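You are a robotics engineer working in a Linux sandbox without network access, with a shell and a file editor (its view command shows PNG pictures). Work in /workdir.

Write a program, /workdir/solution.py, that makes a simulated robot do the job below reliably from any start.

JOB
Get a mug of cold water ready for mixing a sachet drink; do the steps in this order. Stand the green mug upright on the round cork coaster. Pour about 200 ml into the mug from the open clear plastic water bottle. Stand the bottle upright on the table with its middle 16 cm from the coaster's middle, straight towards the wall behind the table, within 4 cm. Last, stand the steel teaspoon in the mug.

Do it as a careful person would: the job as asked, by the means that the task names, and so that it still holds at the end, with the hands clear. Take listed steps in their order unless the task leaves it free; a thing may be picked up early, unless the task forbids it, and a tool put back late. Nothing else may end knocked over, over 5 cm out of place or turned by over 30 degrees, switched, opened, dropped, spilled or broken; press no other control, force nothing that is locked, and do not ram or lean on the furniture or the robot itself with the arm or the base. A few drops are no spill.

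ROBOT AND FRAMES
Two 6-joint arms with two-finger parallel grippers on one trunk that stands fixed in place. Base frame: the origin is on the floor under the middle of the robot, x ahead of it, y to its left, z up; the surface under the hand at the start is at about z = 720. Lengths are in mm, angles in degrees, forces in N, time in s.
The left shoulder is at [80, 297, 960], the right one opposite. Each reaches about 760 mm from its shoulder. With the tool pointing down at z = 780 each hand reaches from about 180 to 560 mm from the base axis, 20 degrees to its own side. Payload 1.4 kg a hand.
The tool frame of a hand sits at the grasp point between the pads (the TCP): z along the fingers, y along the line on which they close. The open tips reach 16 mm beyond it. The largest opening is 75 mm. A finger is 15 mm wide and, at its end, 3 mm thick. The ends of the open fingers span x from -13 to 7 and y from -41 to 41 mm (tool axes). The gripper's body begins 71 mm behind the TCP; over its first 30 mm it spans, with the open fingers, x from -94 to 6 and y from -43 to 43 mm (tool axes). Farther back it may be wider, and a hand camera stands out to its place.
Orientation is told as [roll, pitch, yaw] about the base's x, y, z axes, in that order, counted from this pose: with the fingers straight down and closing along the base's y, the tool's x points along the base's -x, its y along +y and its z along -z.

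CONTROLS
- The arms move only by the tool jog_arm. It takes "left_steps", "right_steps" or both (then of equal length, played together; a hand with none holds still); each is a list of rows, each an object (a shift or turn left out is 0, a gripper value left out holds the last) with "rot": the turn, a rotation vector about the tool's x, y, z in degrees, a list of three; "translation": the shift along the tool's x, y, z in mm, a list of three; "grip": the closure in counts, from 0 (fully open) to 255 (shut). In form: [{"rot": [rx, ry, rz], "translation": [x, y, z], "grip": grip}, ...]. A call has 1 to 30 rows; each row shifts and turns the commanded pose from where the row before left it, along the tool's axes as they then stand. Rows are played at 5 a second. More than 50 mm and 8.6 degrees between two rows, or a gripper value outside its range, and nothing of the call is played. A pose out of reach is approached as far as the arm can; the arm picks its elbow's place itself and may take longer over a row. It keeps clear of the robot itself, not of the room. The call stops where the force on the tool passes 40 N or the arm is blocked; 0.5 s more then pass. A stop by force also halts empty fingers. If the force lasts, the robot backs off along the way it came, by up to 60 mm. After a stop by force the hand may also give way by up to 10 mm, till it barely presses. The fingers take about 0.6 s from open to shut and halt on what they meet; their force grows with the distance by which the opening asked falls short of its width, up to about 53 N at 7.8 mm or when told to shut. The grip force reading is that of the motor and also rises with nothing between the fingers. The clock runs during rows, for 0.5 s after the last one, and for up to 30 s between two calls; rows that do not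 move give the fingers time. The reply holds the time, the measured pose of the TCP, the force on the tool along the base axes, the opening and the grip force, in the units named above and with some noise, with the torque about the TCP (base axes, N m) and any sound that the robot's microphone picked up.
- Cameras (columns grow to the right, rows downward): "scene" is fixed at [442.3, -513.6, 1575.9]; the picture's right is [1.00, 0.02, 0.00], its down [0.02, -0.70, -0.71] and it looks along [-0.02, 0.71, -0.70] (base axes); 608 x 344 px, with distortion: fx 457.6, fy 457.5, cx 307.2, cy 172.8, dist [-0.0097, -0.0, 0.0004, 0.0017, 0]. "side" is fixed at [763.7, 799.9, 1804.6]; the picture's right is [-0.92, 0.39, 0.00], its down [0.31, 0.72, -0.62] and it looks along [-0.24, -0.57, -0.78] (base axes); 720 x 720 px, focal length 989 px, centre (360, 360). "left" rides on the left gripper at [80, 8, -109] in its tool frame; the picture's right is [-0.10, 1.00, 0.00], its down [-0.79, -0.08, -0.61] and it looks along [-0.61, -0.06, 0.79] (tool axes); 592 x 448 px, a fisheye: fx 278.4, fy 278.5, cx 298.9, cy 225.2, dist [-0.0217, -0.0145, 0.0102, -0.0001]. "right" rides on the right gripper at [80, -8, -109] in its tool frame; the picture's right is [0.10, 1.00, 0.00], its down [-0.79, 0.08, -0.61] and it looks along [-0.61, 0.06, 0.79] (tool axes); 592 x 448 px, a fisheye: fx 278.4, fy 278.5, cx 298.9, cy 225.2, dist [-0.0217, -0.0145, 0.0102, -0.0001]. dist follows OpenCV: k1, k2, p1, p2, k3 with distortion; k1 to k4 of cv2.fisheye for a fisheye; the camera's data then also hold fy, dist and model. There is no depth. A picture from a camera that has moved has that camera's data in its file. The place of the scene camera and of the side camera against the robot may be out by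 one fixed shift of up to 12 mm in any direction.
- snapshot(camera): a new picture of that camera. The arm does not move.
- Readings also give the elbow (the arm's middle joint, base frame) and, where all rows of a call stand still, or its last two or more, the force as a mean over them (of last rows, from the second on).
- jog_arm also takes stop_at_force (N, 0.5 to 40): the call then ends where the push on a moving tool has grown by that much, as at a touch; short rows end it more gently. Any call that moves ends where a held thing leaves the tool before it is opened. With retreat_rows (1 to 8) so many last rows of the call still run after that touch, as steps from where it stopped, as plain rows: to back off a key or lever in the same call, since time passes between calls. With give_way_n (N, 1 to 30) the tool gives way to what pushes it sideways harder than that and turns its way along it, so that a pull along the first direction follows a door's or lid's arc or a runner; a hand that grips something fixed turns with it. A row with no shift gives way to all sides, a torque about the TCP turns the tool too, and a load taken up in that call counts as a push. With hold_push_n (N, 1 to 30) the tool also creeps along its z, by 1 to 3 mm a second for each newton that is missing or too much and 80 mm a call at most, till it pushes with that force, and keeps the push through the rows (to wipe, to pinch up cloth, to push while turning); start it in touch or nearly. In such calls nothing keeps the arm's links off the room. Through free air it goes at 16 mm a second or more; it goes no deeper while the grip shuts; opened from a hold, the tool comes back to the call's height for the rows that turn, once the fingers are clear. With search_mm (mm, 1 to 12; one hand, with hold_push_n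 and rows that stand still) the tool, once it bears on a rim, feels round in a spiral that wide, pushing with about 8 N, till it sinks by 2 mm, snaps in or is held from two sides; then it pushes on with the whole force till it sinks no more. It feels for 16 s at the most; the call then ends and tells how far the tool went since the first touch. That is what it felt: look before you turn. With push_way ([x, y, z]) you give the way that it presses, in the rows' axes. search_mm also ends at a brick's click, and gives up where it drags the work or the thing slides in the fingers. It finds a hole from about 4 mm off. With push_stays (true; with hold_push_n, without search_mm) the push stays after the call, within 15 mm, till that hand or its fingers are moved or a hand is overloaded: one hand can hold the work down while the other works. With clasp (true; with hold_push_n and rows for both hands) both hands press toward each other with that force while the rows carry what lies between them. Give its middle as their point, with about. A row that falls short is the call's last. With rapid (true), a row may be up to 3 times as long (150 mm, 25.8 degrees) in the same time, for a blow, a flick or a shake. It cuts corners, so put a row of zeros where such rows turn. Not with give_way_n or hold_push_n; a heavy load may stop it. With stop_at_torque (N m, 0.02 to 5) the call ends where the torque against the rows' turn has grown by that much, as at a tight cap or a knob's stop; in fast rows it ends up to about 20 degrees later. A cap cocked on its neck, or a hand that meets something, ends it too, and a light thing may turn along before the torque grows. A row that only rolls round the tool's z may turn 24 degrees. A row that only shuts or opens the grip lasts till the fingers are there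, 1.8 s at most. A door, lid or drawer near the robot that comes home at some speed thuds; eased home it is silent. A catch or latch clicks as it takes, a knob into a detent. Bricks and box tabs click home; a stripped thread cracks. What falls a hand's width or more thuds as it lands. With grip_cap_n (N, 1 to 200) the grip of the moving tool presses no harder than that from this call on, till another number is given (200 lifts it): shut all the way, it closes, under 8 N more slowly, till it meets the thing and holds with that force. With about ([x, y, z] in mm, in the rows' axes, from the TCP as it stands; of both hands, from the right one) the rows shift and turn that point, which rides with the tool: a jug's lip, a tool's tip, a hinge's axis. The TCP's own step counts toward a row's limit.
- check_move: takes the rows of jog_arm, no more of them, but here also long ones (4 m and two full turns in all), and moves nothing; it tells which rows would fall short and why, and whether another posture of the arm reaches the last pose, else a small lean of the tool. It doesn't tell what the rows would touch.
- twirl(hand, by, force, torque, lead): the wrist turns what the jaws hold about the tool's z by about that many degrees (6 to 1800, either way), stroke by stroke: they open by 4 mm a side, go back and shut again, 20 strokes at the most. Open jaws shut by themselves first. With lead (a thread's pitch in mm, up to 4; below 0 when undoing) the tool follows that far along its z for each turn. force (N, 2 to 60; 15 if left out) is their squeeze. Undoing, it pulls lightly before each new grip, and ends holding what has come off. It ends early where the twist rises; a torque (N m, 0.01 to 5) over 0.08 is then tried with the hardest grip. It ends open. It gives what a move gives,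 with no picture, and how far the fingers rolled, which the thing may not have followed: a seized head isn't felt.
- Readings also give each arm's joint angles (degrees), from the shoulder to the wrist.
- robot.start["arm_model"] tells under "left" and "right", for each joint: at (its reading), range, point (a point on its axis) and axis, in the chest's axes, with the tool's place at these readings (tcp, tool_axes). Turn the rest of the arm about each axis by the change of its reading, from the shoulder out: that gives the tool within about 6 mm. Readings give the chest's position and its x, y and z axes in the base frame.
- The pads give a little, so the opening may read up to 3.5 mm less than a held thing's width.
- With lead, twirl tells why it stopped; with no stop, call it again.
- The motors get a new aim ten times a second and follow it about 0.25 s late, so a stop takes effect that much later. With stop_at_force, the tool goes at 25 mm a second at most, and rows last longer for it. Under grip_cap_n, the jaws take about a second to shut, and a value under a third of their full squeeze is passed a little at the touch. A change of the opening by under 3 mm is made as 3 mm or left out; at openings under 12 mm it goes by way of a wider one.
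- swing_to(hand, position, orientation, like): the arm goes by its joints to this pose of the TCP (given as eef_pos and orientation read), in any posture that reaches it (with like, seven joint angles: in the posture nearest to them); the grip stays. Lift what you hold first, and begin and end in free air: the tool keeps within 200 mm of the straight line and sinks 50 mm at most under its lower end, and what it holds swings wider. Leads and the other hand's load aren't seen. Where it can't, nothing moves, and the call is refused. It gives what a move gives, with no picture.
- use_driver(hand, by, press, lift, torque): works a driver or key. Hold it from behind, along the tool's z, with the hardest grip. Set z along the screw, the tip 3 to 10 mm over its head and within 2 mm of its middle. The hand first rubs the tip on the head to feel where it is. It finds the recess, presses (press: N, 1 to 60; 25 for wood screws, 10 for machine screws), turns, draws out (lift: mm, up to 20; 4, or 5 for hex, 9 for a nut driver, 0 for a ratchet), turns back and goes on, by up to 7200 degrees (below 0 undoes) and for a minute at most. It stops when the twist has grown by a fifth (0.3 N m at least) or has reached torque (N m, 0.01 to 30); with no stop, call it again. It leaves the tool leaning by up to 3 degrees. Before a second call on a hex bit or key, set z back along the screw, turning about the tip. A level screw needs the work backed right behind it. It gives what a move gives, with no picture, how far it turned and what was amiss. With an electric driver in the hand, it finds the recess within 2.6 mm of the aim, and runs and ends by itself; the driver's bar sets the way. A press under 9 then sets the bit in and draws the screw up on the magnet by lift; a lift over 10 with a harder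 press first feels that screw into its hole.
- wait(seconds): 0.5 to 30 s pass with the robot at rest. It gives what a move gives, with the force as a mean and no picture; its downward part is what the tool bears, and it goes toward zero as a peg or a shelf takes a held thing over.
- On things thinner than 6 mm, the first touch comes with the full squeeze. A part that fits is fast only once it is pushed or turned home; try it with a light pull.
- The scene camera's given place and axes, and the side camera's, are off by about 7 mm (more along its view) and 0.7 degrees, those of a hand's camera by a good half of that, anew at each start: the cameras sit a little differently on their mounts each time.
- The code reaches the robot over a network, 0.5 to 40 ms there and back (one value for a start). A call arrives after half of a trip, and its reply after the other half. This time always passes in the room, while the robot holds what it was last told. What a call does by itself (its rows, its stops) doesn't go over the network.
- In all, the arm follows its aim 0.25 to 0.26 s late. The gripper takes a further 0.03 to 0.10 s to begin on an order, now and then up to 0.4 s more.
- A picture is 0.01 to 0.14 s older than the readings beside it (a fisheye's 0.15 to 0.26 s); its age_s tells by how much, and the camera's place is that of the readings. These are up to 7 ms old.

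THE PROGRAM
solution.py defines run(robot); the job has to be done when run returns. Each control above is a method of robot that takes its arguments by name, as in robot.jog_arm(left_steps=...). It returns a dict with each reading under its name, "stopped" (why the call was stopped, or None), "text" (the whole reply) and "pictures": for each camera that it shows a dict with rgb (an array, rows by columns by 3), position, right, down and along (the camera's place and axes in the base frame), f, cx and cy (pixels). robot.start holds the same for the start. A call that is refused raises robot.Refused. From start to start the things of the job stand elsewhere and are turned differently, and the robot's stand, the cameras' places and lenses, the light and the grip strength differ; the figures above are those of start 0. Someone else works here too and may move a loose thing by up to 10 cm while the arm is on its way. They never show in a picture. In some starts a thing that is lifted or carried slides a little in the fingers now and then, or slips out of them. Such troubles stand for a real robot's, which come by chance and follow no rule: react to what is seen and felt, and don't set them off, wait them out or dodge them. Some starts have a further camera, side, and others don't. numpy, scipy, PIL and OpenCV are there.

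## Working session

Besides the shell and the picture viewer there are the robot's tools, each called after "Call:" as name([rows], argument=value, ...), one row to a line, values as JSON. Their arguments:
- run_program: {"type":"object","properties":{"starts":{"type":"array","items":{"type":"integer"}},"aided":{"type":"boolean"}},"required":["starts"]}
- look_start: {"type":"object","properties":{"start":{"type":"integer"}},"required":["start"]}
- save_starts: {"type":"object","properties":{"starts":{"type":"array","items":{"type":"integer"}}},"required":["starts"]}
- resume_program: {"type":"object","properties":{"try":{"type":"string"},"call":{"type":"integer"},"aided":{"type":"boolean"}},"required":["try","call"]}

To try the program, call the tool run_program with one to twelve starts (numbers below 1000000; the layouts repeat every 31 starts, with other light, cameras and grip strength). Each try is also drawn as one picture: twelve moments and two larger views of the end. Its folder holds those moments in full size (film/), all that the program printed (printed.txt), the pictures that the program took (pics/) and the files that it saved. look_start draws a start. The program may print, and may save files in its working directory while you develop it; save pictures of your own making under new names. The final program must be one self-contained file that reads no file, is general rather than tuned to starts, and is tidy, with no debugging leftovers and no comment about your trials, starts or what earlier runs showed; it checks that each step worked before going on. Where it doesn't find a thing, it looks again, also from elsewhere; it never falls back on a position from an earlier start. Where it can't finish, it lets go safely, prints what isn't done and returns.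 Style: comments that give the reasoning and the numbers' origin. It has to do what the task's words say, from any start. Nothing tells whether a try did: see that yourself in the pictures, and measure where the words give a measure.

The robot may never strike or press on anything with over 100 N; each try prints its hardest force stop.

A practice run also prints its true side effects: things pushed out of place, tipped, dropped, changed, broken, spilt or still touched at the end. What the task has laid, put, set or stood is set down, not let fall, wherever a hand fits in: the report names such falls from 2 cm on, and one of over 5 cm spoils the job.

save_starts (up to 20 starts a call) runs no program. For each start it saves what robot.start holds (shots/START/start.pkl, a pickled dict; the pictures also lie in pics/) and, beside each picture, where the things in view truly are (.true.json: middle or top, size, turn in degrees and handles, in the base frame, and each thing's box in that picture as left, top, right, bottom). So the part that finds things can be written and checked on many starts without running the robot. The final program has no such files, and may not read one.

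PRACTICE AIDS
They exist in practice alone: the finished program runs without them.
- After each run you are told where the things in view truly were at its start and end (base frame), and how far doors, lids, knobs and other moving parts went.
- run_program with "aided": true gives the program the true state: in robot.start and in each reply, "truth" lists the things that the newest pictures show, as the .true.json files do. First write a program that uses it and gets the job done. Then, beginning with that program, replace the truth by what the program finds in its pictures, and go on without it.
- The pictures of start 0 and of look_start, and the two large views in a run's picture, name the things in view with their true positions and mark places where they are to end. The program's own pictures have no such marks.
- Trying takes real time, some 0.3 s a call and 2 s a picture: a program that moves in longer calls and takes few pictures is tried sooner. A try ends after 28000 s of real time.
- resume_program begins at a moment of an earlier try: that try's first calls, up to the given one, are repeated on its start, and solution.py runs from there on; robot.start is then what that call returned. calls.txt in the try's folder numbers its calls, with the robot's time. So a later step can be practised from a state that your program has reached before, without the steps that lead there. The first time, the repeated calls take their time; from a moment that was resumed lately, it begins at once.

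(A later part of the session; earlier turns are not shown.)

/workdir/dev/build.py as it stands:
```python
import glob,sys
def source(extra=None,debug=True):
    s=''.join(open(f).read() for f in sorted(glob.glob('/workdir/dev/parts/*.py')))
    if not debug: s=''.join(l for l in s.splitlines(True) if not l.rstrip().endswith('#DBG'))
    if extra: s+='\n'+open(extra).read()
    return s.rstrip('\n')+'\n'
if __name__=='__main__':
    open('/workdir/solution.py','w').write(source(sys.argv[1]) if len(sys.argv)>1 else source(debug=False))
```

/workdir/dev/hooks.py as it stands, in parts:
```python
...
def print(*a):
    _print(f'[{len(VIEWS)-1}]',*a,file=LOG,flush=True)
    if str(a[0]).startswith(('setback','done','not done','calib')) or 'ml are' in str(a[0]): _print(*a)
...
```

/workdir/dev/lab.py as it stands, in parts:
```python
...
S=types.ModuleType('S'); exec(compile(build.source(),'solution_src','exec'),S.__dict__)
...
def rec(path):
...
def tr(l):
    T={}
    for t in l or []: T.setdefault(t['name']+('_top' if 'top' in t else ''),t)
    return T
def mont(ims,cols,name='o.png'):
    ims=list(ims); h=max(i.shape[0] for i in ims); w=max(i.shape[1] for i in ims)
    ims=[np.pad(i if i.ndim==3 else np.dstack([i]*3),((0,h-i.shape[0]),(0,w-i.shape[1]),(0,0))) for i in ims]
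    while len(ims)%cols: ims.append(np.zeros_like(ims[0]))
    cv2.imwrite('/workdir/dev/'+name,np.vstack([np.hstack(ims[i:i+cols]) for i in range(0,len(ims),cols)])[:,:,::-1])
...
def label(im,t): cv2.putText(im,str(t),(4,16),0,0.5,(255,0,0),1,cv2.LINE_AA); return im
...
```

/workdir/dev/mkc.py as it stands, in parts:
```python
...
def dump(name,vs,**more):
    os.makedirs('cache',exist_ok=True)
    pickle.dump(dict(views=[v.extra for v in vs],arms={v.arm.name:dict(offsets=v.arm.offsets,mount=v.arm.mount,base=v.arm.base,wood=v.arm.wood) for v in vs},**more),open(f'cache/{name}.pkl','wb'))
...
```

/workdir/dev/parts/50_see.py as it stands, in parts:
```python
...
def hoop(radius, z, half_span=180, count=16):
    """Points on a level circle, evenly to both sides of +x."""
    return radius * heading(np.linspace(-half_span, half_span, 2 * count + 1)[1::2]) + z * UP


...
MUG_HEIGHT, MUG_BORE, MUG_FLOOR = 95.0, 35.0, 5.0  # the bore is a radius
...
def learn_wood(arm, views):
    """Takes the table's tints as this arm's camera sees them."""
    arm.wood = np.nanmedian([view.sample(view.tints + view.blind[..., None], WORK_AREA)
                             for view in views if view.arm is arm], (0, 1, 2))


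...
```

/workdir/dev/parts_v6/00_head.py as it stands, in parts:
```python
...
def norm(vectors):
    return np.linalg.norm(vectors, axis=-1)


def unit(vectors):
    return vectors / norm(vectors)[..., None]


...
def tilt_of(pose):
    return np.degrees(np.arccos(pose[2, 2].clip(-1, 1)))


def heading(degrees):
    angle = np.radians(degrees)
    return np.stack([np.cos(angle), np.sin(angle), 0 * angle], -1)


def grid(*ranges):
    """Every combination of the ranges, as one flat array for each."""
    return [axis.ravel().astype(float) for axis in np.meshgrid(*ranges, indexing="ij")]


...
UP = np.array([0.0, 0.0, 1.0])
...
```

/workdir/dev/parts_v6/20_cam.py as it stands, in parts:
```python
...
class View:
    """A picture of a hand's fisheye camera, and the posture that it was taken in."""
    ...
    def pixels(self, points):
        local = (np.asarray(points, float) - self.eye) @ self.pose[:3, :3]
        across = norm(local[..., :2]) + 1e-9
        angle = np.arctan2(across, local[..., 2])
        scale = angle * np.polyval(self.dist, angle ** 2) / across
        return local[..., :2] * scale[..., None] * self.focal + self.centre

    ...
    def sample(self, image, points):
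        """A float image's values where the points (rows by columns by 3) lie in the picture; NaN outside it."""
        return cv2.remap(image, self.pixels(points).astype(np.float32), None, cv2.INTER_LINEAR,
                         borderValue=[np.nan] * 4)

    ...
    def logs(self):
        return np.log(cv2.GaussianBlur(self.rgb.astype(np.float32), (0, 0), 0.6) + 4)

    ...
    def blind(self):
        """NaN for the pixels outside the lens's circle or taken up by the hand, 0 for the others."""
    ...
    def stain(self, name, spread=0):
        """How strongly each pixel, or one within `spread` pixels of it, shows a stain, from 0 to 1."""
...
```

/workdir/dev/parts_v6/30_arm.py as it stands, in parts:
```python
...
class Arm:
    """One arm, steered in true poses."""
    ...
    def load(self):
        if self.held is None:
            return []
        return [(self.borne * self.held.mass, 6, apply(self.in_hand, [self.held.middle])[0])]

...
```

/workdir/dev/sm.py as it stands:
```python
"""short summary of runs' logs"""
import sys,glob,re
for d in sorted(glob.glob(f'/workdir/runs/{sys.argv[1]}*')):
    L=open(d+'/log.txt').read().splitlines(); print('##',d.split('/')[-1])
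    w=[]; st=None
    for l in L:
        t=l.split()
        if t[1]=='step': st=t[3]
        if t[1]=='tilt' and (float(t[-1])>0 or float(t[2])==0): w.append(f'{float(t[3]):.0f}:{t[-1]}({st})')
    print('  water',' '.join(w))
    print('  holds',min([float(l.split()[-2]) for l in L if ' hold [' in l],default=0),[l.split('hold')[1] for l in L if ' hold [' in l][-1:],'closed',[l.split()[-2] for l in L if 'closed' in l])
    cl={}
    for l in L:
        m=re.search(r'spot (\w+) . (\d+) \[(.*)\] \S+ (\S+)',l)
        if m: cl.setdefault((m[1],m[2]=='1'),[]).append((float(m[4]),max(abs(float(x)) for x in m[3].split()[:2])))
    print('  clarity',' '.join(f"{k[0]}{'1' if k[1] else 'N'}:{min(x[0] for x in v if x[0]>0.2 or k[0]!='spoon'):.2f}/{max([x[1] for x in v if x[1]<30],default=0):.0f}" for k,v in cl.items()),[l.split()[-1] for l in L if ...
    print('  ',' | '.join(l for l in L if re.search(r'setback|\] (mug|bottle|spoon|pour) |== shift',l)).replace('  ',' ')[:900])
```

```bash
cd /workdir/dev; python sm.py 027 | cut -c1-1100; grep -n "" /workdir/runs/027_start53/log.txt | sed -n '/stand_spoon/,$p' | head -70; cat /workdir/runs/027_start53/printed.txt | head -5
```

```text
## 027_start51
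  water 85:60(0.06) 87:127(0.058) 89:160(0.079) 90:185(0.084) 90:194(0.082) 90:200(0.094) 0:196(0.088)
  holds 0.94 [' [ 0.4 -0.2  0.5  0.1] 0.95 57.2'] closed ['6.4', '57.6', '6.8']
  clarity coasterN:0.23/3 mugN:0.54/5 bottleN:0.51/2 spoonN:0.21/0 mug1:0.47/3 coaster1:0.43/2 bottle1:0.53/2 spoon1:0.80/2 ['1.25']
   [21] mug left 52 1 [ 24. 44. 87. 26. 81. -19.] [-0.1 -0.4 -0.9] | [30] bottle right 45 3 [ 7. 29. 149. -48. 37. -34.] [ 0.4 0.9 -0.4] | [36] pour 105.0 -45.0 34 | [74] spoon left 34 1 [ -5. 42. 108.  9. 71. -40.] [ 0.5 0. -0.9]
## 027_start52
  water 80:21(0.048) 82:67(0.054) 85:133(0.064) 86:164(0.07) 87:185(0.062) 88:196(0.063) 0:192(0.069)
  holds 0.86 [' [-0.3  0.   1.  -0.1] 0.92 59.1'] closed ['7.3', '59.1', '6.6']
  clarity coasterN:0.37/4 mugN:0.55/21 bottleN:0.49/2 spoonN:0.21/1 mug1:0.44/5 coaster1:0.45/3 bottle1:0.40/6 spoon1:0.84/2 ['1.0']
   [21] mug right 49 1 [26. 71. 52. -6. 93. 2.] [-0.1 0.9 -0.5] | [30] setback: no way to take hold of the bottle | [36] setback: no way to take hold of the bottle | [58] setback: no way to take hold of the bottle | [80] bottle right 15 2 [-12. 41. 110. 23. 23. -83.] [ 0.2 0.9 -0.4] | [85] pour 0.0 45.0 26 | [119] spoon right 34 1 [ 47. 43. 105. 11. 110. 44.] [ 0.5 0. -0.9]
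## 027_start53
  water 85:46(0.04) 88:114(0.042) 90:160(0.051) 91:175(0.057) 91:181(0.067) 92:198(0.073) 0:190(0.056)
  holds 0.91 [' [-0.   0.2  0.1 -0.1] 0.91 57.5'] closed ['6.3', '58.5', '7.4', '5.2', '7.0']
  clarity coasterN:0.23/3 mugN:0.50/7 bottleN:0.47/2 spoonN:0.24/16 mug1:0.46/6 coaster1:0.41/1 bottle1:0.51/2 spoon1:0.81/3 ['0.29', '0.31', '0.3', '0.28', '0.31', '0.32', '0.32', '0.38', '0.33', '0.33', '0.3', '0.32', '0.35', '0.3', '0.33', '0.28', '0.3', '0.3', '0.31']
   [21] mug right 51 1 [30. 42. 93. 21. 87. -6.] [ 0.4 0.1 -0.9] | [30] bottle right 38 2 [-11. 24. 151. -20. 26. -62.] [ 0.4 0.9 -0.4] | [35] pour 105.0 -45.0 35 | [73] spoon left 34 1 [ 4. 68. 54. 58. 90. 38.] [-0. 0. -1.] | [75] setback: the left hand has lost its hold | [81] == shift_spoon 506 78 | [81] spoon left 34 1 [ 9. 56. 78. 31. 100. 33.] [-0.3 0. -1. ] | [89] spoon left 34 1 [ 1. 57. 78. 45. 90. 32.] [-0. 0. -1.] | [120] setback: the spoon is not to be seen | [148] setback: the spoon is not to be seen | [170] setback: the spoon is not to be seen | [192] setback: the spoon is not to be seen | [214] setback: the spoon is not to be seen | [236] setback: the spoon is not to be seen | [258] setback: the spoon is not to be seen | [280] setback: the spoon is not to be seen | [302] setback: the spoon is not to be seen | [324] setback: the spoon is not to be seen | [346] setback: the spo
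## 027_start54
  water 82:52(0.072) 85:125(0.06) 87:169(0.085) 87:192(0.099) 88:198(0.102) 1:194(0.102)
  holds 0.88 [' [ 2.3  2.7 -4.1 -0.2] 0.9 55.9'] closed ['7.7', '57.6', '6.8']
  clarity coasterN:0.28/2 mugN:0.53/21 bottleN:0.50/4 spoonN:0.21/1 mug1:0.55/3 coaster1:0.48/2 bottle1:0.59/3 spoon1:0.78/2 ['1.0']
   [21] mug left 50 1 [21. 61. 67. 3. 83. -6.] [-0.4 0.6 -0.6] | [30] bottle right 42 4 [ -6. 29. 149. -49. 38. -33.] [ 0.6 0.7 -0.4] | [37] pour 90.0 -30.0 33 | [75] spoon right 35 1 [ 48. 52. 89. 14. 77. -25.] [ 0.5 -0. -0.9]
105:[73] == stand_spoon 438 73
106:[73] spoon left 34 1 [ 4. 68. 54. 58. 90. 38.] [-0.  0. -1.]
107:[74]   spot spoon l 1 [-0.6 -1.6  0. ] -147 0.94
108:[75]   spot spoon l 1 [2.1 1.3 0. ] -148 0.96
109:[75]   at grasp [-3.2 -3.1  2.5] [-10.4   1.5   2.8]
110:[75]   closed 7.4 57.7
111:[75]   in grip [ 4.5  4.5 -4.1]
112:[75] setback: the left hand has lost its hold
113:[75] == sort_out 468 75
114:[75] == look_round 472 75
115:[81]   spot coaster r 6 [ 0.5 -0.5  0. ] 0 0.28
116:[81]   spot mug r 6 [0. 0. 0.] 50 0.61
117:[81]   spot bottle r 6 [0. 0. 0.] 0 0.49
118:[81]   spot spoon r 6 [31.7 20.4  0. ] -154 0.7
119:[81] == stand_spoon 506 77
120:[81] == shift_spoon 506 78
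121:[81] spoon left 34 1 [  9.  56.  78.  31. 100.  33.] [-0.3  0.  -1. ]
122:[82]   spot spoon l 1 [-1.3  0.5  0. ] -155 0.89
123:[83]   spot spoon l 1 [ 1.1 -0.   0. ] -156 0.81
124:[83]   at grasp [-0.1 -2.1  5. ] [-1.3 -0.2  3.8]
125:[83]   closed 5.2 57.9
126:[83]   in grip [ 0.6  0.3 -4.9]
127:[83]   down [ 1.6 -0.3 -4.2] [-3.4  0.6  4.1]
128:[83]   down [ 1.7  0.3 -4.1] [-0.2 -0.3  2. ]
129:[83] == look_round 549 79
130:[89]   spot coaster r 6 [-1. -1.  0.] 0 0.29
131:[89]   spot mug r 6 [-0.3 -0.4  0. ] 50 0.63
132:[89]   spot bottle r 6 [-0.5  0.   0. ] 0 0.48
133:[89]   spot spoon r 6 [-1.7 -2.8  0. ] -149 0.77
134:[89] spoon left 34 1 [ 1. 57. 78. 45. 90. 32.] [-0.  0. -1.]
135:[90]   spot spoon l 1 [3.1 2.8 0. ] -150 0.9
136:[91]   spot spoon l 1 [0.8 1.4 0. ] -150 0.87
137:[91]   at grasp [-1.8 -0.9  4.2] [-0.2 -0.7  2.8]
138:[91]   closed 7.0 57.8
139:[91]   in grip [ 1.9  0.2 -3.9]
140:[91] watch -75 [  60.5 -225.9  230. ] 102
141:[92]   spot mug r 1 [-2.5  5.9 -0.5] 52 0.56
142:[92]   dipped [ 0.3 -0.6  1.8]
143:[92] == look_round 636 83
144:[98]   spot coaster r 6 [1. 1. 0.] 0 0.28
145:[98]   spot mug r 6 [ 2.9 -5.6  0.5] 50 0.63
146:[98]   spot bottle r 6 [ 0.5 -0.5  0. ] 0 0.49
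147:[98]   spot spoon r 6 [0. 0. 0.] -121 0.24
148:[120]   spot spoon r 22 [-0.1 -0.7  0. ] 125 0.18
149:[120]   handle 0.29
150:[120] setback: the spoon is not to be seen
151:[120] == sort_out 762 93
152:[120] == look_round 762 93
153:[126]   spot coaster r 6 [-0.5  0.5  0. ] 0 0.27
154:[126]   spot mug r 6 [-0.4  0.3  0. ] 49 0.63
155:[126]   spot bottle r 6 [0.  0.5 0. ] 0 0.47
156:[126]   spot spoon r 6 [0.1 0.5 0. ] -102 0.27
157:[148]   spot spoon r 22 [0. 0. 0.] -143 0.19
158:[148]   handle 0.31
159:[148] setback: the spoon is not to be seen
160:[148] == sort_out 883 102
161:[148] == look_round 883 102
162:[170]   spot coaster r 22 [-0.5 -1.   0. ] 0 0.37
163:[170]   spot mug r 22 [-0.4  0.3  0. ] 50 0.51
164:[170]   spot bottle r 22 [0.5 0.  0. ] 0 0.49
165:[170]   spot spoon r 22 [0. 0. 0.] 31 0.17
166:[170]   handle 0.3
167:[170] setback: the spoon is not to be seen
168:[170] == sort_out 972 115
169:[170] == look_round 972 115
170:[192]   spot coaster r 22 [ 0.  -0.5  0. ] 0 0.37
171:[192]   spot mug r 22 [ 0.4 -0.3  0. ] 50 0.51
172:[192]   spot bottle r 22 [0.5 0.  0. ] 0 0.49
173:[192]   spot spoon r 22 [0. 0. 0.] 132 0.17
174:[192]   handle 0.28
calibrated on 2755 matches, 0.34 px left over
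190 ml are in the mug
setback: the left hand has lost its hold
setback: the spoon is not to be seen
setback: the spoon is not to be seen
```

View /workdir/runs/027_start53/film.png

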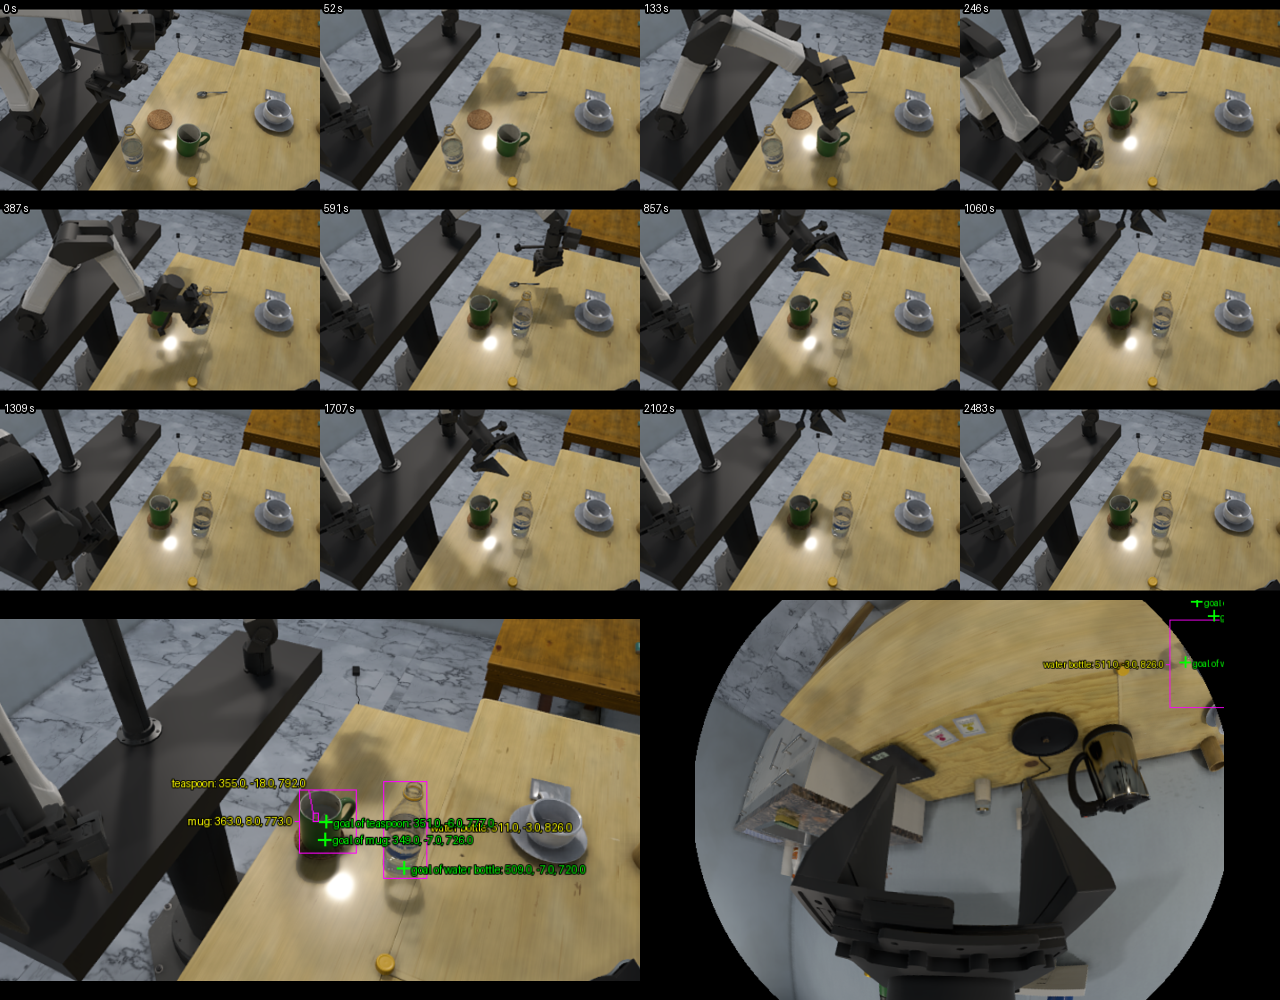

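```bash
cd /workdir/dev; cat hv.py; python hv.py 027_start53 "range(99,121)"
```

```text
from lab import *
def some(r,idx):
    D=pickle.load(open(f'/workdir/runs/{r}/rec.pkl','rb')); arms={}
    for n,a in D['arms'].items():
        o=S.Arm.__new__(S.Arm); o.base=np.eye(4); o.held=None; o.__dict__.update(a); o.name=n; o.side=1 if n=='left' else -1; arms[n]=o
    def mk(v):
        a=arms[v['name']]; a.bent_joints=lambda v=v:v['joints']; a.reply={a.name+'_grip_width':v['width']}; w=S.View(a,v['pic']); w.extra=v; w.truth=tr(v['truth']); return w
    V=[mk(v) for v in D['views'][:22]]
    for a in arms.values(): S.learn_wood(a,V)
    things=D['things']; n=len(D['views'])
    return things,[mk(D['views'][i]) for i in (idx(n) if callable(idx) else idx)]
if __name__=='__main__':
    T,V=some(sys.argv[1],eval(sys.argv[2])); ims=[]
    for v in V:
        u=v.pixels(T['mug'][:3,3]+95*UP).round().astype(int).clip(0,[591,447]); h=50
        im=np.pad(v.rgb,((h,h),(h,h),(0,0)))[u[1]:u[1]+2*h,u[0]:u[0]+2*h]; ims.append(cv2.resize(im,(210,210),interpolation=cv2.INTER_CUBIC))
    mont(ims,6)
```

View /workdir/dev/o.png

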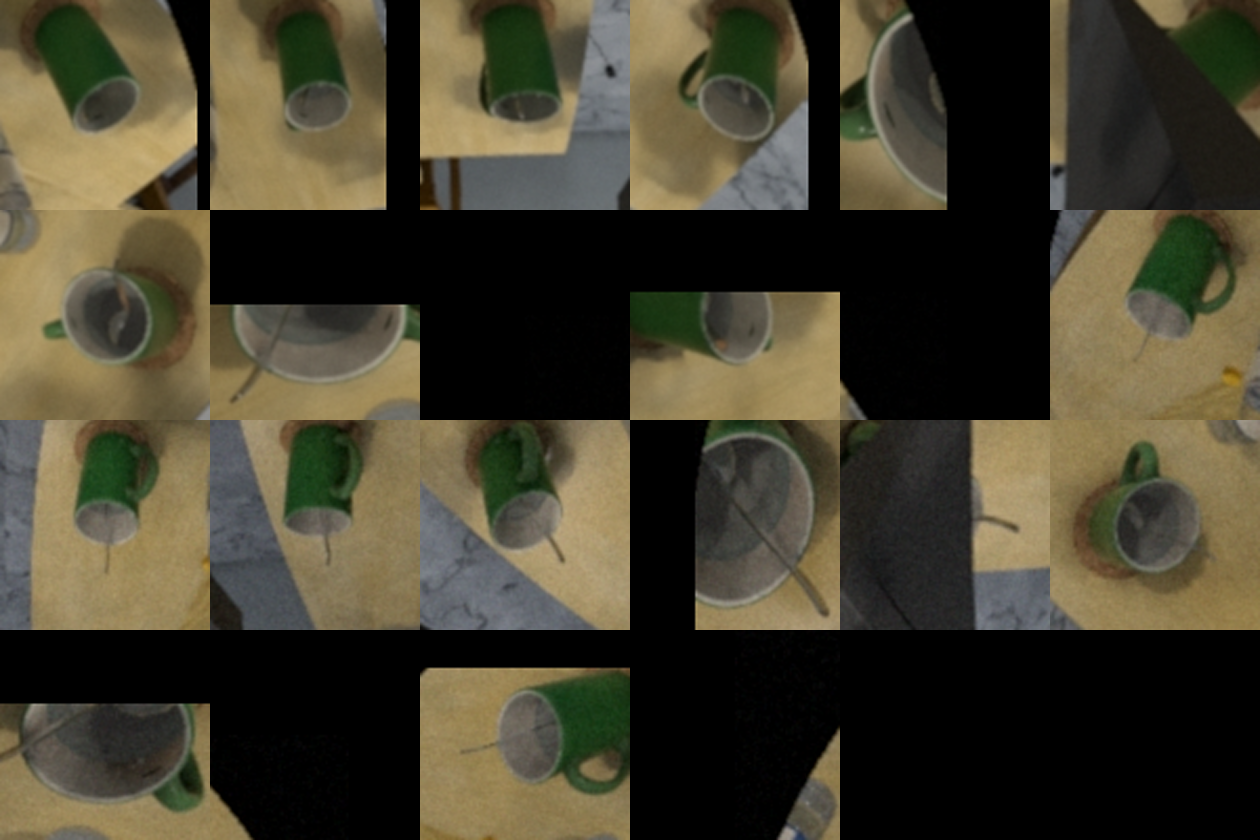

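```bash
cd /workdir/dev; cat > hb4.py <<'E'
from lab import *
import itertools,warnings; warnings.simplefilter('ignore')
def sets(r):
    D=pickle.load(open(f'/workdir/runs/{r}/rec.pkl','rb')); arms={}
    for n,a in D['arms'].items():
        o=S.Arm.__new__(S.Arm); o.base=np.eye(4); o.held=None; o.__dict__.update(a); o.name=n; o.side=1 if n=='left' else -1; arms[n]=o
    def mk(v):
        a=arms[v['name']]; a.bent_joints=lambda v=v:v['joints']; a.reply={a.name+'_grip_width':v['width']}; w=S.View(a,v['pic']); return w
    V=[mk(v) for v in D['views'][:22]]
    for a in arms.values(): S.learn_wood(a,V)
    yield False,D['views'][22]['things']['mug'][:3,3],V
    del V
    G=[[i for i,_ in g] for k,g in itertools.groupby(enumerate(D['views']),lambda x:x[1]['tag']) if k=='look_round']
    for g in G:
        if len(g)<22: continue
        g=g[:22] if len(g)%22==0 else g[6:28]
        if len(g)<22: continue
        m=(D['views'][g[-1]+1]['things'] if g[-1]+1<len(D['views']) else D['things'])['mug']
        sp=[tr(D['views'][i]['truth']).get('teaspoon') for i in g]; sp=[s for s in sp if s]
        yield bool(sp and sp[-1]['centre'][2]>770),m[:3,3],[mk(D['views'][i]) for i in g]
def scores(view,place):
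    way, lean, z = np.meshgrid(np.arange(0, 360, 4), np.radians(np.arange(15, 36, 3)), np.arange(8, 40, 3))
    points = place + heading(way) * (33 + z * np.tan(lean))[..., None] + (MUG_HEIGHT + z)[..., None] * UP
    out=[]
    for n in (5,9):
        k=np.ones((n,n))
        for im in (np.nan_to_num(view.stain("grey")), -2 * view.logs[..., 0]):
            thin=cv2.morphologyEx(im, cv2.MORPH_TOPHAT, k)
            cv2.fillConvexPoly(thin, view.pixels(place + hoop(44, MUG_HEIGHT)).astype(np.int32), 0)
            out.append(view.sample(cv2.dilate(thin,np.ones((3,3)))+view.blind, points.reshape(-1, z.shape[-1], 3)).astype(np.float16))
    return out
if __name__=='__main__':
    for r in sys.argv[1:]:
        pickle.dump([(pos,np.array([scores(v,m) for v in V])) for pos,m,V in sets(r)],open(f'cache/h4_{r}.pkl','wb'))
E
for r in 024_start16 024_start5 025_start39 025_start40 026_start45 026_start46 026_start49 027_start51 027_start52 027_start53 027_start54; do python hb4.py $r; done
cat > hb5.py <<'E'
import pickle,glob,numpy as np
for f in sorted(glob.glob('cache/h4_*')):
    for pos,A in pickle.load(open(f,'rb')):
        A=np.nan_to_num(A.astype(np.float32)).clip(0,1); row=[]
        for B in (A[:,:2].max(1),A[:,2:].max(1),A[:,1],A[:,3]):
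            for q in (50,25):
                s=np.sort(np.percentile(B,q,axis=2),0)
                row.append(' '.join('%.2f'%s[-k].max() for k in (3,5,7)))
        print(f[9:-4],'+' if pos else '-',' | '.join(row))
E
python hb5.py
```

```text
024_start16 - 0.66 0.24 0.11 | 0.20 0.09 0.05 | 1.00 0.31 0.15 | 0.30 0.18 0.07 | 0.38 0.15 0.11 | 0.13 0.09 0.05 | 0.74 0.30 0.15 | 0.25 0.16 0.07
024_start5 - 0.45 0.34 0.21 | 0.24 0.17 0.05 | 1.00 0.74 0.53 | 0.48 0.33 0.18 | 0.45 0.34 0.21 | 0.21 0.15 0.05 | 1.00 0.72 0.53 | 0.48 0.33 0.17
025_start39 - 0.53 0.31 0.12 | 0.29 0.08 0.06 | 1.00 0.91 0.35 | 0.74 0.22 0.11 | 0.52 0.26 0.12 | 0.29 0.07 0.05 | 1.00 0.85 0.35 | 0.69 0.22 0.11
025_start39 - 0.43 0.16 0.07 | 0.12 0.05 0.04 | 0.54 0.25 0.16 | 0.33 0.12 0.08 | 0.43 0.16 0.06 | 0.11 0.05 0.03 | 0.54 0.25 0.16 | 0.33 0.12 0.08
025_start39 - 0.40 0.10 0.07 | 0.12 0.06 0.04 | 0.67 0.26 0.17 | 0.32 0.11 0.08 | 0.40 0.10 0.06 | 0.12 0.06 0.03 | 0.67 0.26 0.17 | 0.32 0.11 0.06
025_start39 - 0.39 0.11 0.09 | 0.15 0.07 0.04 | 0.72 0.25 0.17 | 0.27 0.13 0.07 | 0.39 0.11 0.07 | 0.15 0.06 0.04 | 0.72 0.25 0.17 | 0.26 0.13 0.07
025_start39 - 0.35 0.11 0.10 | 0.11 0.08 0.04 | 0.52 0.27 0.20 | 0.29 0.14 0.08 | 0.35 0.11 0.07 | 0.11 0.08 0.04 | 0.52 0.27 0.19 | 0.29 0.14 0.06
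025_start39 - 0.39 0.14 0.09 | 0.12 0.07 0.04 | 0.68 0.29 0.22 | 0.32 0.21 0.07 | 0.39 0.14 0.09 | 0.12 0.07 0.04 | 0.68 0.28 0.22 | 0.32 0.17 0.07
025_start40 - 0.25 0.16 0.08 | 0.07 0.06 0.04 | 0.57 0.42 0.27 | 0.27 0.11 0.07 | 0.25 0.16 0.08 | 0.07 0.05 0.04 | 0.57 0.40 0.27 | 0.27 0.11 0.07
026_start45 - 0.80 0.24 0.14 | 0.16 0.09 0.04 | 1.00 0.71 0.35 | 0.65 0.21 0.14 | 0.80 0.21 0.11 | 0.14 0.09 0.04 | 1.00 0.71 0.35 | 0.65 0.19 0.14
026_start45 - 0.23 0.08 0.03 | 0.06 0.04 0.02 | 0.44 0.23 0.07 | 0.19 0.07 0.03 | 0.23 0.08 0.03 | 0.05 0.03 0.01 | 0.44 0.23 0.05 | 0.19 0.07 0.02
026_start45 - 0.18 0.04 0.03 | 0.04 0.03 0.02 | 0.37 0.07 0.05 | 0.09 0.04 0.04 | 0.18 0.04 0.02 | 0.04 0.02 0.01 | 0.28 0.07 0.05 | 0.08 0.03 0.02
026_start45 + 1.00 0.79 0.55 | 0.95 0.40 0.32 | 1.00 0.97 0.67 | 1.00 0.55 0.37 | 1.00 0.79 0.55 | 0.95 0.40 0.32 | 1.00 0.97 0.67 | 1.00 0.54 0.37
026_start46 - 0.20 0.10 0.09 | 0.12 0.07 0.05 | 0.39 0.23 0.14 | 0.24 0.11 0.09 | 0.14 0.09 0.06 | 0.09 0.05 0.04 | 0.39 0.20 0.14 | 0.24 0.10 0.07
026_start46 - 0.45 0.23 0.11 | 0.32 0.14 0.09 | 0.70 0.34 0.19 | 0.51 0.23 0.12 | 0.45 0.20 0.11 | 0.30 0.10 0.09 | 0.70 0.34 0.19 | 0.51 0.19 0.12
026_start46 - 0.36 0.16 0.14 | 0.19 0.11 0.06 | 0.71 0.34 0.26 | 0.59 0.18 0.13 | 0.32 0.14 0.10 | 0.15 0.07 0.05 | 0.68 0.26 0.18 | 0.34 0.13 0.08
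026_start49 - 0.62 0.43 0.23 | 0.32 0.12 0.07 | 0.74 0.60 0.39 | 0.56 0.32 0.19 | 0.62 0.30 0.15 | 0.26 0.12 0.07 | 0.74 0.46 0.38 | 0.50 0.31 0.19
027_start51 - 0.34 0.07 0.05 | 0.14 0.04 0.03 | 0.66 0.17 0.07 | 0.22 0.07 0.05 | 0.31 0.06 0.04 | 0.09 0.03 0.03 | 0.53 0.16 0.06 | 0.11 0.05 0.04
027_start51 + 1.00 1.00 1.00 | 1.00 0.91 0.78 | 1.00 1.00 1.00 | 1.00 1.00 1.00 | 1.00 1.00 1.00 | 1.00 0.91 0.67 | 1.00 1.00 1.00 | 1.00 1.00 1.00
027_start52 - 1.00 0.28 0.15 | 0.19 0.07 0.05 | 1.00 0.45 0.33 | 0.37 0.26 0.07 | 1.00 0.21 0.14 | 0.19 0.07 0.04 | 1.00 0.45 0.33 | 0.35 0.26 0.07
027_start52 - 0.64 0.50 0.40 | 0.39 0.30 0.27 | 0.90 0.83 0.79 | 0.72 0.47 0.40 | 0.64 0.50 0.40 | 0.39 0.30 0.27 | 0.90 0.83 0.79 | 0.72 0.47 0.40
027_start52 + 1.00 0.87 0.73 | 0.94 0.82 0.61 | 1.00 1.00 1.00 | 1.00 1.00 1.00 | 1.00 0.83 0.63 | 0.88 0.63 0.46 | 1.00 1.00 0.94 | 1.00 0.92 0.80
027_start53 - 0.11 0.08 0.07 | 0.07 0.06 0.04 | 0.19 0.14 0.10 | 0.13 0.09 0.06 | 0.10 0.08 0.07 | 0.07 0.06 0.04 | 0.19 0.14 0.10 | 0.12 0.09 0.06
027_start53 + 0.42 0.34 0.19 | 0.22 0.18 0.05 | 0.61 0.39 0.24 | 0.28 0.23 0.07 | 0.42 0.34 0.19 | 0.22 0.18 0.05 | 0.61 0.38 0.24 | 0.28 0.23 0.07
027_start54 - 0.83 0.26 0.09 | 0.14 0.08 0.04 | 1.00 0.42 0.29 | 0.38 0.26 0.13 | 0.83 0.26 0.09 | 0.14 0.07 0.04 | 1.00 0.41 0.27 | 0.38 0.25 0.12
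027_start54 + 1.00 0.99 0.88 | 0.98 0.94 0.83 | 1.00 1.00 1.00 | 1.00 1.00 0.97 | 1.00 0.88 0.73 | 0.95 0.85 0.51 | 1.00 1.00 0.97 | 1.00 0.97 0.77
```

```bash
cd /workdir/dev; cat > hb6.py <<'E'
"""collects views of the mug with / without the spoon"""
from lab import *
import os
for r in sys.argv[1:]:
    D=pickle.load(open(f'/workdir/runs/{r}/rec.pkl','rb')); arms={}
    for n,a in D['arms'].items():
        o=S.Arm.__new__(S.Arm); o.base=np.eye(4); o.held=None; o.__dict__.update(a); o.name=n; o.side=1 if n=='left' else -1; arms[n]=o
    def mk(v):
        a=arms[v['name']]; a.bent_joints=lambda v=v:v['joints']; a.reply={a.name+'_grip_width':v['width']}; return S.View(a,v['pic'])
    out=[]; inside=False; N=len(D['views'])
    for i,v in enumerate(D['views'][:170]):
        if i<22: continue
        sp=tr(v['truth']).get('teaspoon')
        if v['tag']=='stand_spoon' or v['tag']=='place_mug' or v['held']: continue
        if sp: inside=sp['centre'][2]>770
        elif i and D['views'][i-1]['tag']=='stand_spoon' and D['views'][i-1]['other'][0]=='spoon': inside=True
        m=(D['views'][i+1]['things'] if i+1<N else D['things'])['mug']
        if v['other'][0]=='bottle' and tilt_of(v['other'][1])>20: continue
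        w=mk(v); c=m[:3,3]+95*UP; d=w.eye-c
        if norm(d)>460 or d[2]/norm(d)<0.5 or np.isnan(w.sample(w.blind,(c+hoop(55,0))[None])).any(): continue
        out.append(dict(i=i,pos=inside,place=m[:3,3],pose=w.pose,tool=w.tool,width=w.width,rgb=w.rgb,focal=w.focal,centre=w.centre,dist=w.dist,eye=w.eye))
    pickle.dump(out,open(f'cache/h6_{r}.pkl','wb')); print(r,len(out),sum(o['pos'] for o in out))
E
for r in $(ls /workdir/runs | grep "^02[4-7]"); do python hb6.py $r; done
cat > hb7.py <<'E'
from lab import *
import warnings; warnings.simplefilter('ignore')
def score(view,place,gap=6,q=50,zs=np.r_[-27:-3:3,6:36:3]):
    way, lean = grid(np.arange(0, 360, 2), np.arange(12, 37, 3))
    ways = heading(way) * np.tan(np.radians(lean))[:, None] + UP
    points = (place + MUG_HEIGHT * UP + 33 * heading(way))[:, None] + ways[:, None] * zs[:, None]
    across = gap * unit(np.cross(ways[:, None], points - view.eye))
    middle, left, right = (view.sample(view.logs + view.blind[..., None], points + side * across) for side in (0, 1, -1))
    a,b=middle-left,middle-right
    resp=np.sqrt((a*b).clip(0).mean(-1))
    resp=np.nan_to_num(resp)
    long=norm(view.pixels(points[:,0])-view.pixels(points[:,-1]))
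    return np.percentile(resp,q,axis=1),points
R=[]
for f in sorted(glob.glob('cache/h6_*')):
    for o in pickle.load(open(f,'rb')):
        v=S.View.__new__(S.View); v.__dict__.update(o); d=v.eye-o['place']-95*UP
        sc=[score(v,o['place'],6,q,zs)[0].max() for q,zs in ((25,np.r_[-27:-3:3,6:36:3]),(40,np.r_[-27:-3:3,6:36:3]),(25,np.r_[6:36:3]),(25,np.r_[-30:-3:3]))]
        R.append((o['pos'],f[9:-4],o['i'],round(norm(d)),round(np.degrees(np.arcsin(d[2]/norm(d)))),*np.round(sc,2).tolist()))
for r in sorted(R):
    if r[0]: print(r)
N=np.array([r[5:] for r in R if not r[0]]); print(len(N),np.percentile(N,[50,75,90,97,100],axis=0))
E
python hb7.py
```

```text
024_start16 12 3
024_start24 11 2
024_start28 12 3
024_start5 14 3
025_start37 11 3
025_start39 16 0
025_start40 12 3
025_start42 9 2
026_start45 5 0
026_start46 28 3
026_start49 18 2
026_start50 12 3
027_start51 3 0
027_start52 33 9
027_start53 3 0
027_start54 16 7
(True, '024_start16', 79, 278, 30, 0.05000000074505806, 0.14000000059604645, 0.25, 0.20999999344348907)
(True, '024_start16', 81, 399, 41, 0.11999999731779099, 0.17000000178813934, 0.2199999988079071, 0.2800000011920929)
(True, '024_start16', 84, 399, 41, 0.1899999976158142, 0.28999999165534973, 0.17000000178813934, 0.41999998688697815)
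(True, '024_start24', 81, 335, 50, 0.23000000417232513, 0.2800000011920929, 0.3700000047683716, 0.5299999713897705)
(True, '024_start24', 84, 322, 51, 0.07999999821186066, 0.15000000596046448, 0.2199999988079071, 0.47999998927116394)
(True, '024_start28', 81, 330, 40, 0.09000000357627869, 0.12999999523162842, 0.14000000059604645, 0.18000000715255737)
(True, '024_start28', 86, 338, 47, 0.23999999463558197, 0.3100000023841858, 0.3400000035762787, 0.3799999952316284)
(True, '024_start28', 87, 394, 46, 0.1899999976158142, 0.2199999988079071, 0.23999999463558197, 0.20999999344348907)
(True, '024_start5', 90, 277, 40, 0.14000000059604645, 0.2199999988079071, 0.28999999165534973, 0.20000000298023224)
(True, '024_start5', 92, 383, 44, 0.4300000071525574, 0.49000000953674316, 0.3700000047683716, 0.6299999952316284)
(True, '024_start5', 95, 370, 45, 0.4099999964237213, 0.4399999976158142, 0.3700000047683716, 0.6600000262260437)
(True, '025_start37', 73, 337, 50, 0.30000001192092896, 0.33000001311302185, 0.49000000953674316, 0.550000011920929)
(True, '025_start37', 74, 451, 41, 0.14000000059604645, 0.23999999463558197, 0.4000000059604645, 0.2199999988079071)
(True, '025_start37', 76, 324, 53, 0.3100000023841858, 0.3799999952316284, 0.4399999976158142, 0.3799999952316284)
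(True, '025_start40', 73, 422, 33, 0.4399999976158142, 0.4699999988079071, 0.6200000047683716, 0.3199999928474426)
(True, '025_start40', 74, 393, 41, 0.09000000357627869, 0.10999999940395355, 0.12999999523162842, 0.36000001430511475)
(True, '025_start40', 75, 374, 54, 0.3700000047683716, 0.3799999952316284, 0.4399999976158142, 0.4300000071525574)
(True, '025_start42', 75, 327, 51, 0.09000000357627869, 0.11999999731779099, 0.1599999964237213, 0.23999999463558197)
(True, '025_start42', 78, 326, 50, 0.1599999964237213, 0.20000000298023224, 0.3799999952316284, 0.25999999046325684)
(True, '026_start46', 137, 425, 32, 0.11999999731779099, 0.12999999523162842, 0.2199999988079071, 0.14000000059604645)
(True, '026_start46', 138, 395, 40, 0.3199999928474426, 0.4399999976158142, 0.47999998927116394, 0.5099999904632568)
(True, '026_start46', 139, 383, 50, 0.5600000023841858, 0.5699999928474426, 0.6200000047683716, 0.6000000238418579)
(True, '026_start49', 120, 356, 46, 0.25999999046325684, 0.30000001192092896, 0.23000000417232513, 0.5400000214576721)
(True, '026_start49', 123, 355, 47, 0.3100000023841858, 0.46000000834465027, 0.4399999976158142, 0.7300000190734863)
(True, '026_start50', 79, 315, 53, 0.17000000178813934, 0.20000000298023224, 0.33000001311302185, 0.4000000059604645)
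(True, '026_start50', 80, 439, 43, 0.28999999165534973, 0.3199999928474426, 0.30000001192092896, 0.27000001072883606)
(True, '026_start50', 82, 316, 53, 0.2199999988079071, 0.25999999046325684, 0.3100000023841858, 0.3100000023841858)
(True, '027_start52', 124, 384, 42, 0.25, 0.25999999046325684, 0.28999999165534973, 0.4000000059604645)
(True, '027_start52', 127, 394, 41, 0.2199999988079071, 0.3100000023841858, 0.27000001072883606, 0.36000001430511475)
(True, '027_start52', 128, 436, 44, 0.23999999463558197, 0.28999999165534973, 0.18000000715255737, 0.75)
(True, '027_start52', 133, 364, 41, 0.3199999928474426, 0.36000001430511475, 0.3199999928474426, 0.800000011920929)
(True, '027_start52', 136, 382, 42, 0.23999999463558197, 0.27000001072883606, 0.2800000011920929, 0.4000000059604645)
(True, '027_start52', 143, 457, 53, 0.7400000095367432, 0.7599999904632568, 0.7799999713897705, 0.8100000023841858)
(True, '027_start52', 145, 302, 56, 0.3400000035762787, 0.4000000059604645, 0.4399999976158142, 0.49000000953674316)
(True, '027_start52', 147, 393, 41, 0.3199999928474426, 0.3799999952316284, 0.3700000047683716, 0.2800000011920929)
(True, '027_start52', 149, 437, 44, 0.3199999928474426, 0.38999998569488525, 0.25999999046325684, 0.6700000166893005)
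(True, '027_start54', 80, 343, 48, 0.1899999976158142, 0.23000000417232513, 0.23999999463558197, 0.33000001311302185)
(True, '027_start54', 83, 331, 50, 0.3499999940395355, 0.3799999952316284, 0.4099999964237213, 0.5699999928474426)
(True, '027_start54', 84, 446, 42, 0.25999999046325684, 0.28999999165534973, 0.3400000035762787, 0.4000000059604645)
(True, '027_start54', 89, 315, 52, 0.3400000035762787, 0.4300000071525574, 0.4399999976158142, 0.44999998807907104)
(True, '027_start54', 92, 340, 49, 0.23000000417232513, 0.25, 0.25999999046325684, 0.30000001192092896)
(True, '027_start54', 103, 330, 51, 0.28999999165534973, 0.3700000047683716, 0.3100000023841858, 0.46000000834465027)
(True, '027_start54', 105, 445, 42, 0.20999999344348907, 0.2800000011920929, 0.3199999928474426, 0.4099999964237213)
172 [[0.25 0.31 0.37 0.38]
 [0.41 0.47 0.58 0.63]
 [0.62 0.69 0.88 0.91]
 [0.98 1.   1.06 1.13]
 [1.48 1.61 1.45 1.63]]
```

```bash
cd /workdir/dev; cat > hb7.py <<'E'
from lab import *
import warnings; warnings.simplefilter('ignore')
def score(view,place,gap=6,q=50,zs=np.r_[-27:-3:3,6:36:3]):
    way, lean = grid(np.arange(0, 360, 2), np.arange(12, 37, 3))
    ways = heading(way) * np.tan(np.radians(lean))[:, None] + UP
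    rim=place + MUG_HEIGHT * UP
    points = (rim + 33 * heading(way))[:, None] + ways[:, None] * zs[:, None]
    across = gap * unit(np.cross(ways[:, None], points - view.eye))
    middle, left, right = (view.sample(view.logs + view.blind[..., None], points + side * across) for side in (0, 1, -1))
    a,b=middle-left,middle-right
    resp=np.sqrt((a*b).clip(0).mean(-1))
    rays=points-view.eye; r=norm((view.eye-rim+rays*(rim[2]-view.eye[2])/rays[...,2:])[...,:2])
    t=view.sample(view.tints,points); green=(t[...,0]<-0.25)&(t[...,1]<-0.25)
    resp=np.nan_to_num(resp)*((r<31)|((r>44)&(zs>0)))*~green
    resp*= (norm(np.cross(unit(ways),unit(rim-view.eye)))>0.5)[:,None]
    return np.percentile(resp,q,axis=1),points
R=[];ims=[]
for f in sorted(glob.glob('cache/h6_*')):
    for o in pickle.load(open(f,'rb')):
        v=S.View.__new__(S.View); v.__dict__.update(o); d=v.eye-o['place']-95*UP
        ss=[score(v,o['place'],6,q,zs) for q,zs in ((35,np.r_[-27:-3:3,6:36:3]),(50,np.r_[-27:-3:3,6:36:3]),(25,np.r_[9:36:3]),(25,np.r_[-30:-6:3]))]
        sc=[round(float(s[0].max()),2) for s in ss]
        R.append((o['pos'],f[9:-4],o['i'],round(norm(d)),round(np.degrees(np.arcsin(d[2]/norm(d)))),*sc))
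        if (not o['pos'] and sc[0]>0.1) or (o['pos'] and sc[0]<0.1):
            u=v.pixels(o['place']+95*UP).round().astype(int); h=60
            im=cv2.resize(np.pad(v.rgb,((h,h),(h,h),(0,0)))[u[1]:u[1]+2*h,u[0]:u[0]+2*h],(180,180)); p=(v.pixels(ss[0][1][ss[0][0].argmax()])-u+h)*1.5
            for x in p[[0,-1]]: cv2.circle(im,tuple(x.astype(int).tolist()),2,(255,0,0))
            ims.append(label(im,f"{'+' if o['pos'] else '-'}{sc[0]} {f[18:-4]} {o['i']}"))
for k in (1,0):
    N=np.array([r[5:] for r in R if r[0]==k]); print(len(N)); print(np.percentile(N,[0,10,25,50,75,90,97,100],axis=0).T)
mont(ims[:48],8)
E
python hb7.py
```

```text
43
[[0.01 0.02 0.03 0.13 0.24 0.28 0.35 0.46]
 [0.03 0.04 0.07 0.21 0.28 0.33 0.43 0.48]
 [0.02 0.07 0.11 0.23 0.27 0.32 0.46 0.53]
 [0.03 0.05 0.09 0.17 0.29 0.38 0.62 0.86]]
172
[[0.01 0.02 0.02 0.03 0.03 0.05 0.07 0.23]
 [0.02 0.03 0.04 0.06 0.08 0.11 0.18 0.29]
 [0.01 0.03 0.06 0.08 0.12 0.19 0.23 0.34]
 [0.01 0.02 0.05 0.11 0.22 0.39 0.56 0.87]]
```

View /workdir/dev/o.png

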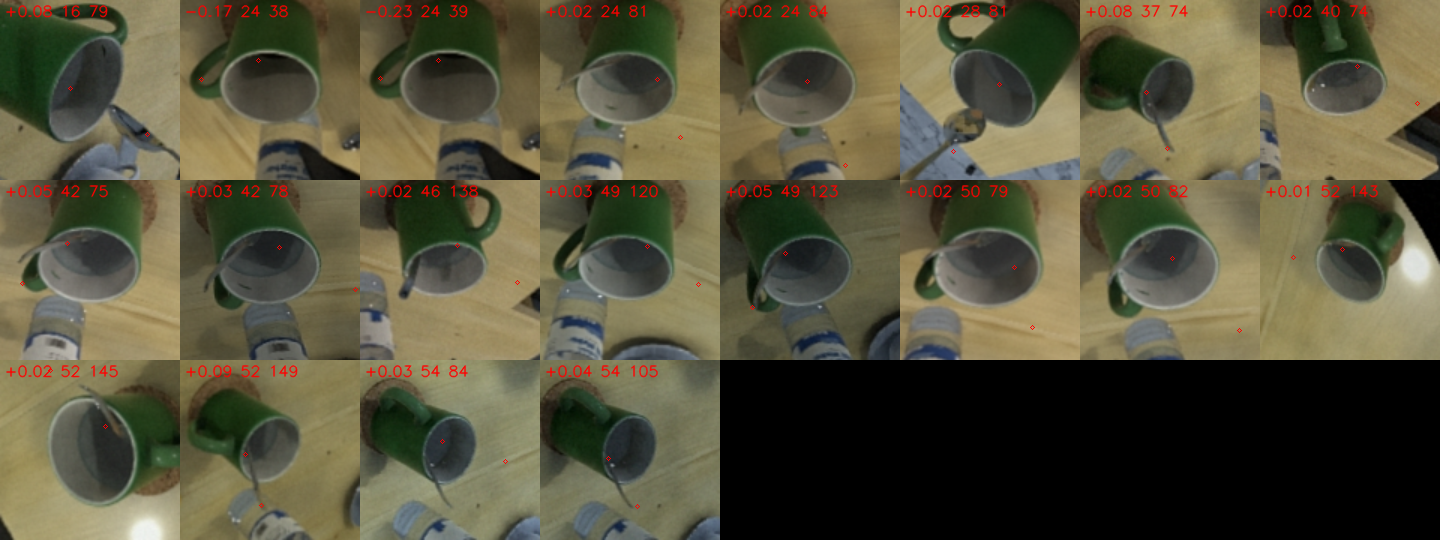

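```bash
cd /workdir/dev; cat > hb8.py <<'E'
from hb4 import *
def score(view,place,gap=6,zs=np.r_[-27:-3:3,6:36:3]):
    way, lean = grid(np.arange(0, 360, 2), np.arange(12, 37, 3))
    ways = heading(way) * np.tan(np.radians(lean))[:, None] + UP
    rim=place + MUG_HEIGHT * UP
    points = (rim + 33 * heading(way))[:, None] + ways[:, None] * zs[:, None]
    across = gap * unit(np.cross(ways[:, None], points - view.eye))
    middle, left, right = (view.sample(view.logs + view.blind[..., None], points + side * across) for side in (0, 1, -1))
    a,b=middle-left,middle-right
    resp=np.sqrt((a*b).clip(0).mean(-1))
    rays=points-view.eye; r=norm((view.eye-rim+rays*(rim[2]-view.eye[2])/rays[...,2:])[...,:2])
    green=view.sample(view.stain('green'),points)>0.5
    resp=np.nan_to_num(resp)*((r<31)|((r>44)&(zs>0)))*~green
    resp*= (norm(np.cross(unit(ways),unit(rim-view.eye)))>0.5)[:,None]
    return np.percentile(resp,35,axis=1).reshape(180,-1)
for r in sys.argv[1:]:
    for pos,m,V in sets(r):
        s=np.array([score(v,m) for v in V]); d=ndimage.maximum_filter(s,(1,5,3),mode=('nearest','wrap','nearest'))
        t=np.sort(d,0)
        print(r,'+' if pos else '-',np.sort(s.max((1,2)))[::-1][:5],'same line',np.array([t[-k].max() for k in (2,3,4)]),'tour',np.sort(s[[2,7,9,13,18,20]].max((1,2)))[::-1][:2],flush=True)
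E
(python hb8.py 024_start16 024_start5 025_start39 025_start40 026_start45 026_start46 > m1.txt & python hb8.py 026_start49 027_start51 027_start52 027_start53 027_start54 025_start42 026_start50 > m2.txt; wait); cat m1.txt m2.txt
```

```text
024_start16 - [0.05 0.03 0.02 0.02 0.02] same line [0.02 0.01 0.01] tour [0.03 0.02]
024_start5 - [0.07 0.03 0.02 0.02 0.02] same line [0.02 0.01 0.01] tour [0.02 0.01]
025_start39 - [0.08 0.07 0.07 0.05 0.03] same line [0.03 0.02 0.01] tour [0.02 0.02]
025_start39 - [0.04 0.03 0.02 0.02 0.02] same line [0.02 0.01 0.01] tour [0.03 0.02]
025_start39 - [0.04 0.03 0.03 0.03 0.03] same line [0.03 0.02 0.01] tour [0.03 0.03]
025_start39 - [0.06 0.04 0.03 0.03 0.03] same line [0.03 0.01 0.01] tour [0.04 0.03]
025_start39 - [0.05 0.04 0.04 0.03 0.03] same line [0.02 0.02 0.01] tour [0.04 0.03]
025_start39 - [0.05 0.04 0.04 0.03 0.03] same line [0.02 0.01 0.01] tour [0.03 0.03]
025_start40 - [0.06 0.06 0.04 0.03 0.03] same line [0.03 0.01 0.01] tour [0.04 0.03]
026_start45 - [0.02 0.02 0.02 0.01 0.01] same line [0.02 0.01 0.01] tour [0.01 0.01]
026_start45 - [0.04 0.03 0.02 0.02 0.02] same line [0.01 0.01 0.01] tour [0.03 0.02]
026_start45 - [0.03 0.02 0.01 0.01 0.01] same line [0.02 0.01 0.01] tour [0.03 0.02]
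026_start45 + [0.14 0.14 0.11 0.09 0.08] same line [0.13 0.11 0.09] tour [0.09 0.08]
026_start46 - [0.03 0.02 0.02 0.02 0.02] same line [0.02 0.02 0.01] tour [0.03 0.02]
026_start46 - [0.09 0.04 0.04 0.03 0.03] same line [0.03 0.02 0.02] tour [0.04 0.02]
026_start46 - [0.05 0.05 0.04 0.03 0.02] same line [0.02 0.02 0.02] tour [0.05 0.02]
026_start49 - [0.06 0.05 0.04 0.04 0.03] same line [0.03 0.02 0.01] tour [0.04 0.02]
027_start51 - [0.05 0.04 0.02 0.02 0.02] same line [0.03 0.01 0.01] tour [0.04 0.01]
027_start51 + [0.48 0.42 0.4  0.34 0.31] same line [0.42 0.4  0.34] tour [0.48 0.4 ]
027_start52 - [0.03 0.03 0.03 0.02 0.02] same line [0.03 0.02 0.01] tour [0.03 0.02]
027_start52 - [0.13 0.07 0.05 0.04 0.03] same line [0.04 0.02 0.02] tour [0.13 0.05]
027_start52 + [0.36 0.28 0.26 0.25 0.22] same line [0.26 0.23 0.22] tour [0.25 0.15]
027_start53 - [0.13 0.12 0.03 0.02 0.02] same line [0.02 0.01 0.01] tour [0.03 0.02]
027_start53 + [0.08 0.08 0.06 0.06 0.05] same line [0.06 0.06 0.05] tour [0.08 0.06]
027_start54 - [0.03 0.03 0.03 0.03 0.03] same line [0.03 0.02 0.01] tour [0.02 0.02]
027_start54 + [0.37 0.25 0.24 0.22 0.18] same line [0.25 0.24 0.22] tour [0.25 0.24]
025_start42 - [0.05 0.05 0.05 0.03 0.02] same line [0.05 0.01 0.01] tour [0.05 0.02]
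026_start50 - [0.04 0.03 0.02 0.02 0.02] same line [0.02 0.01 0.01] tour [0.03 0.02]
```

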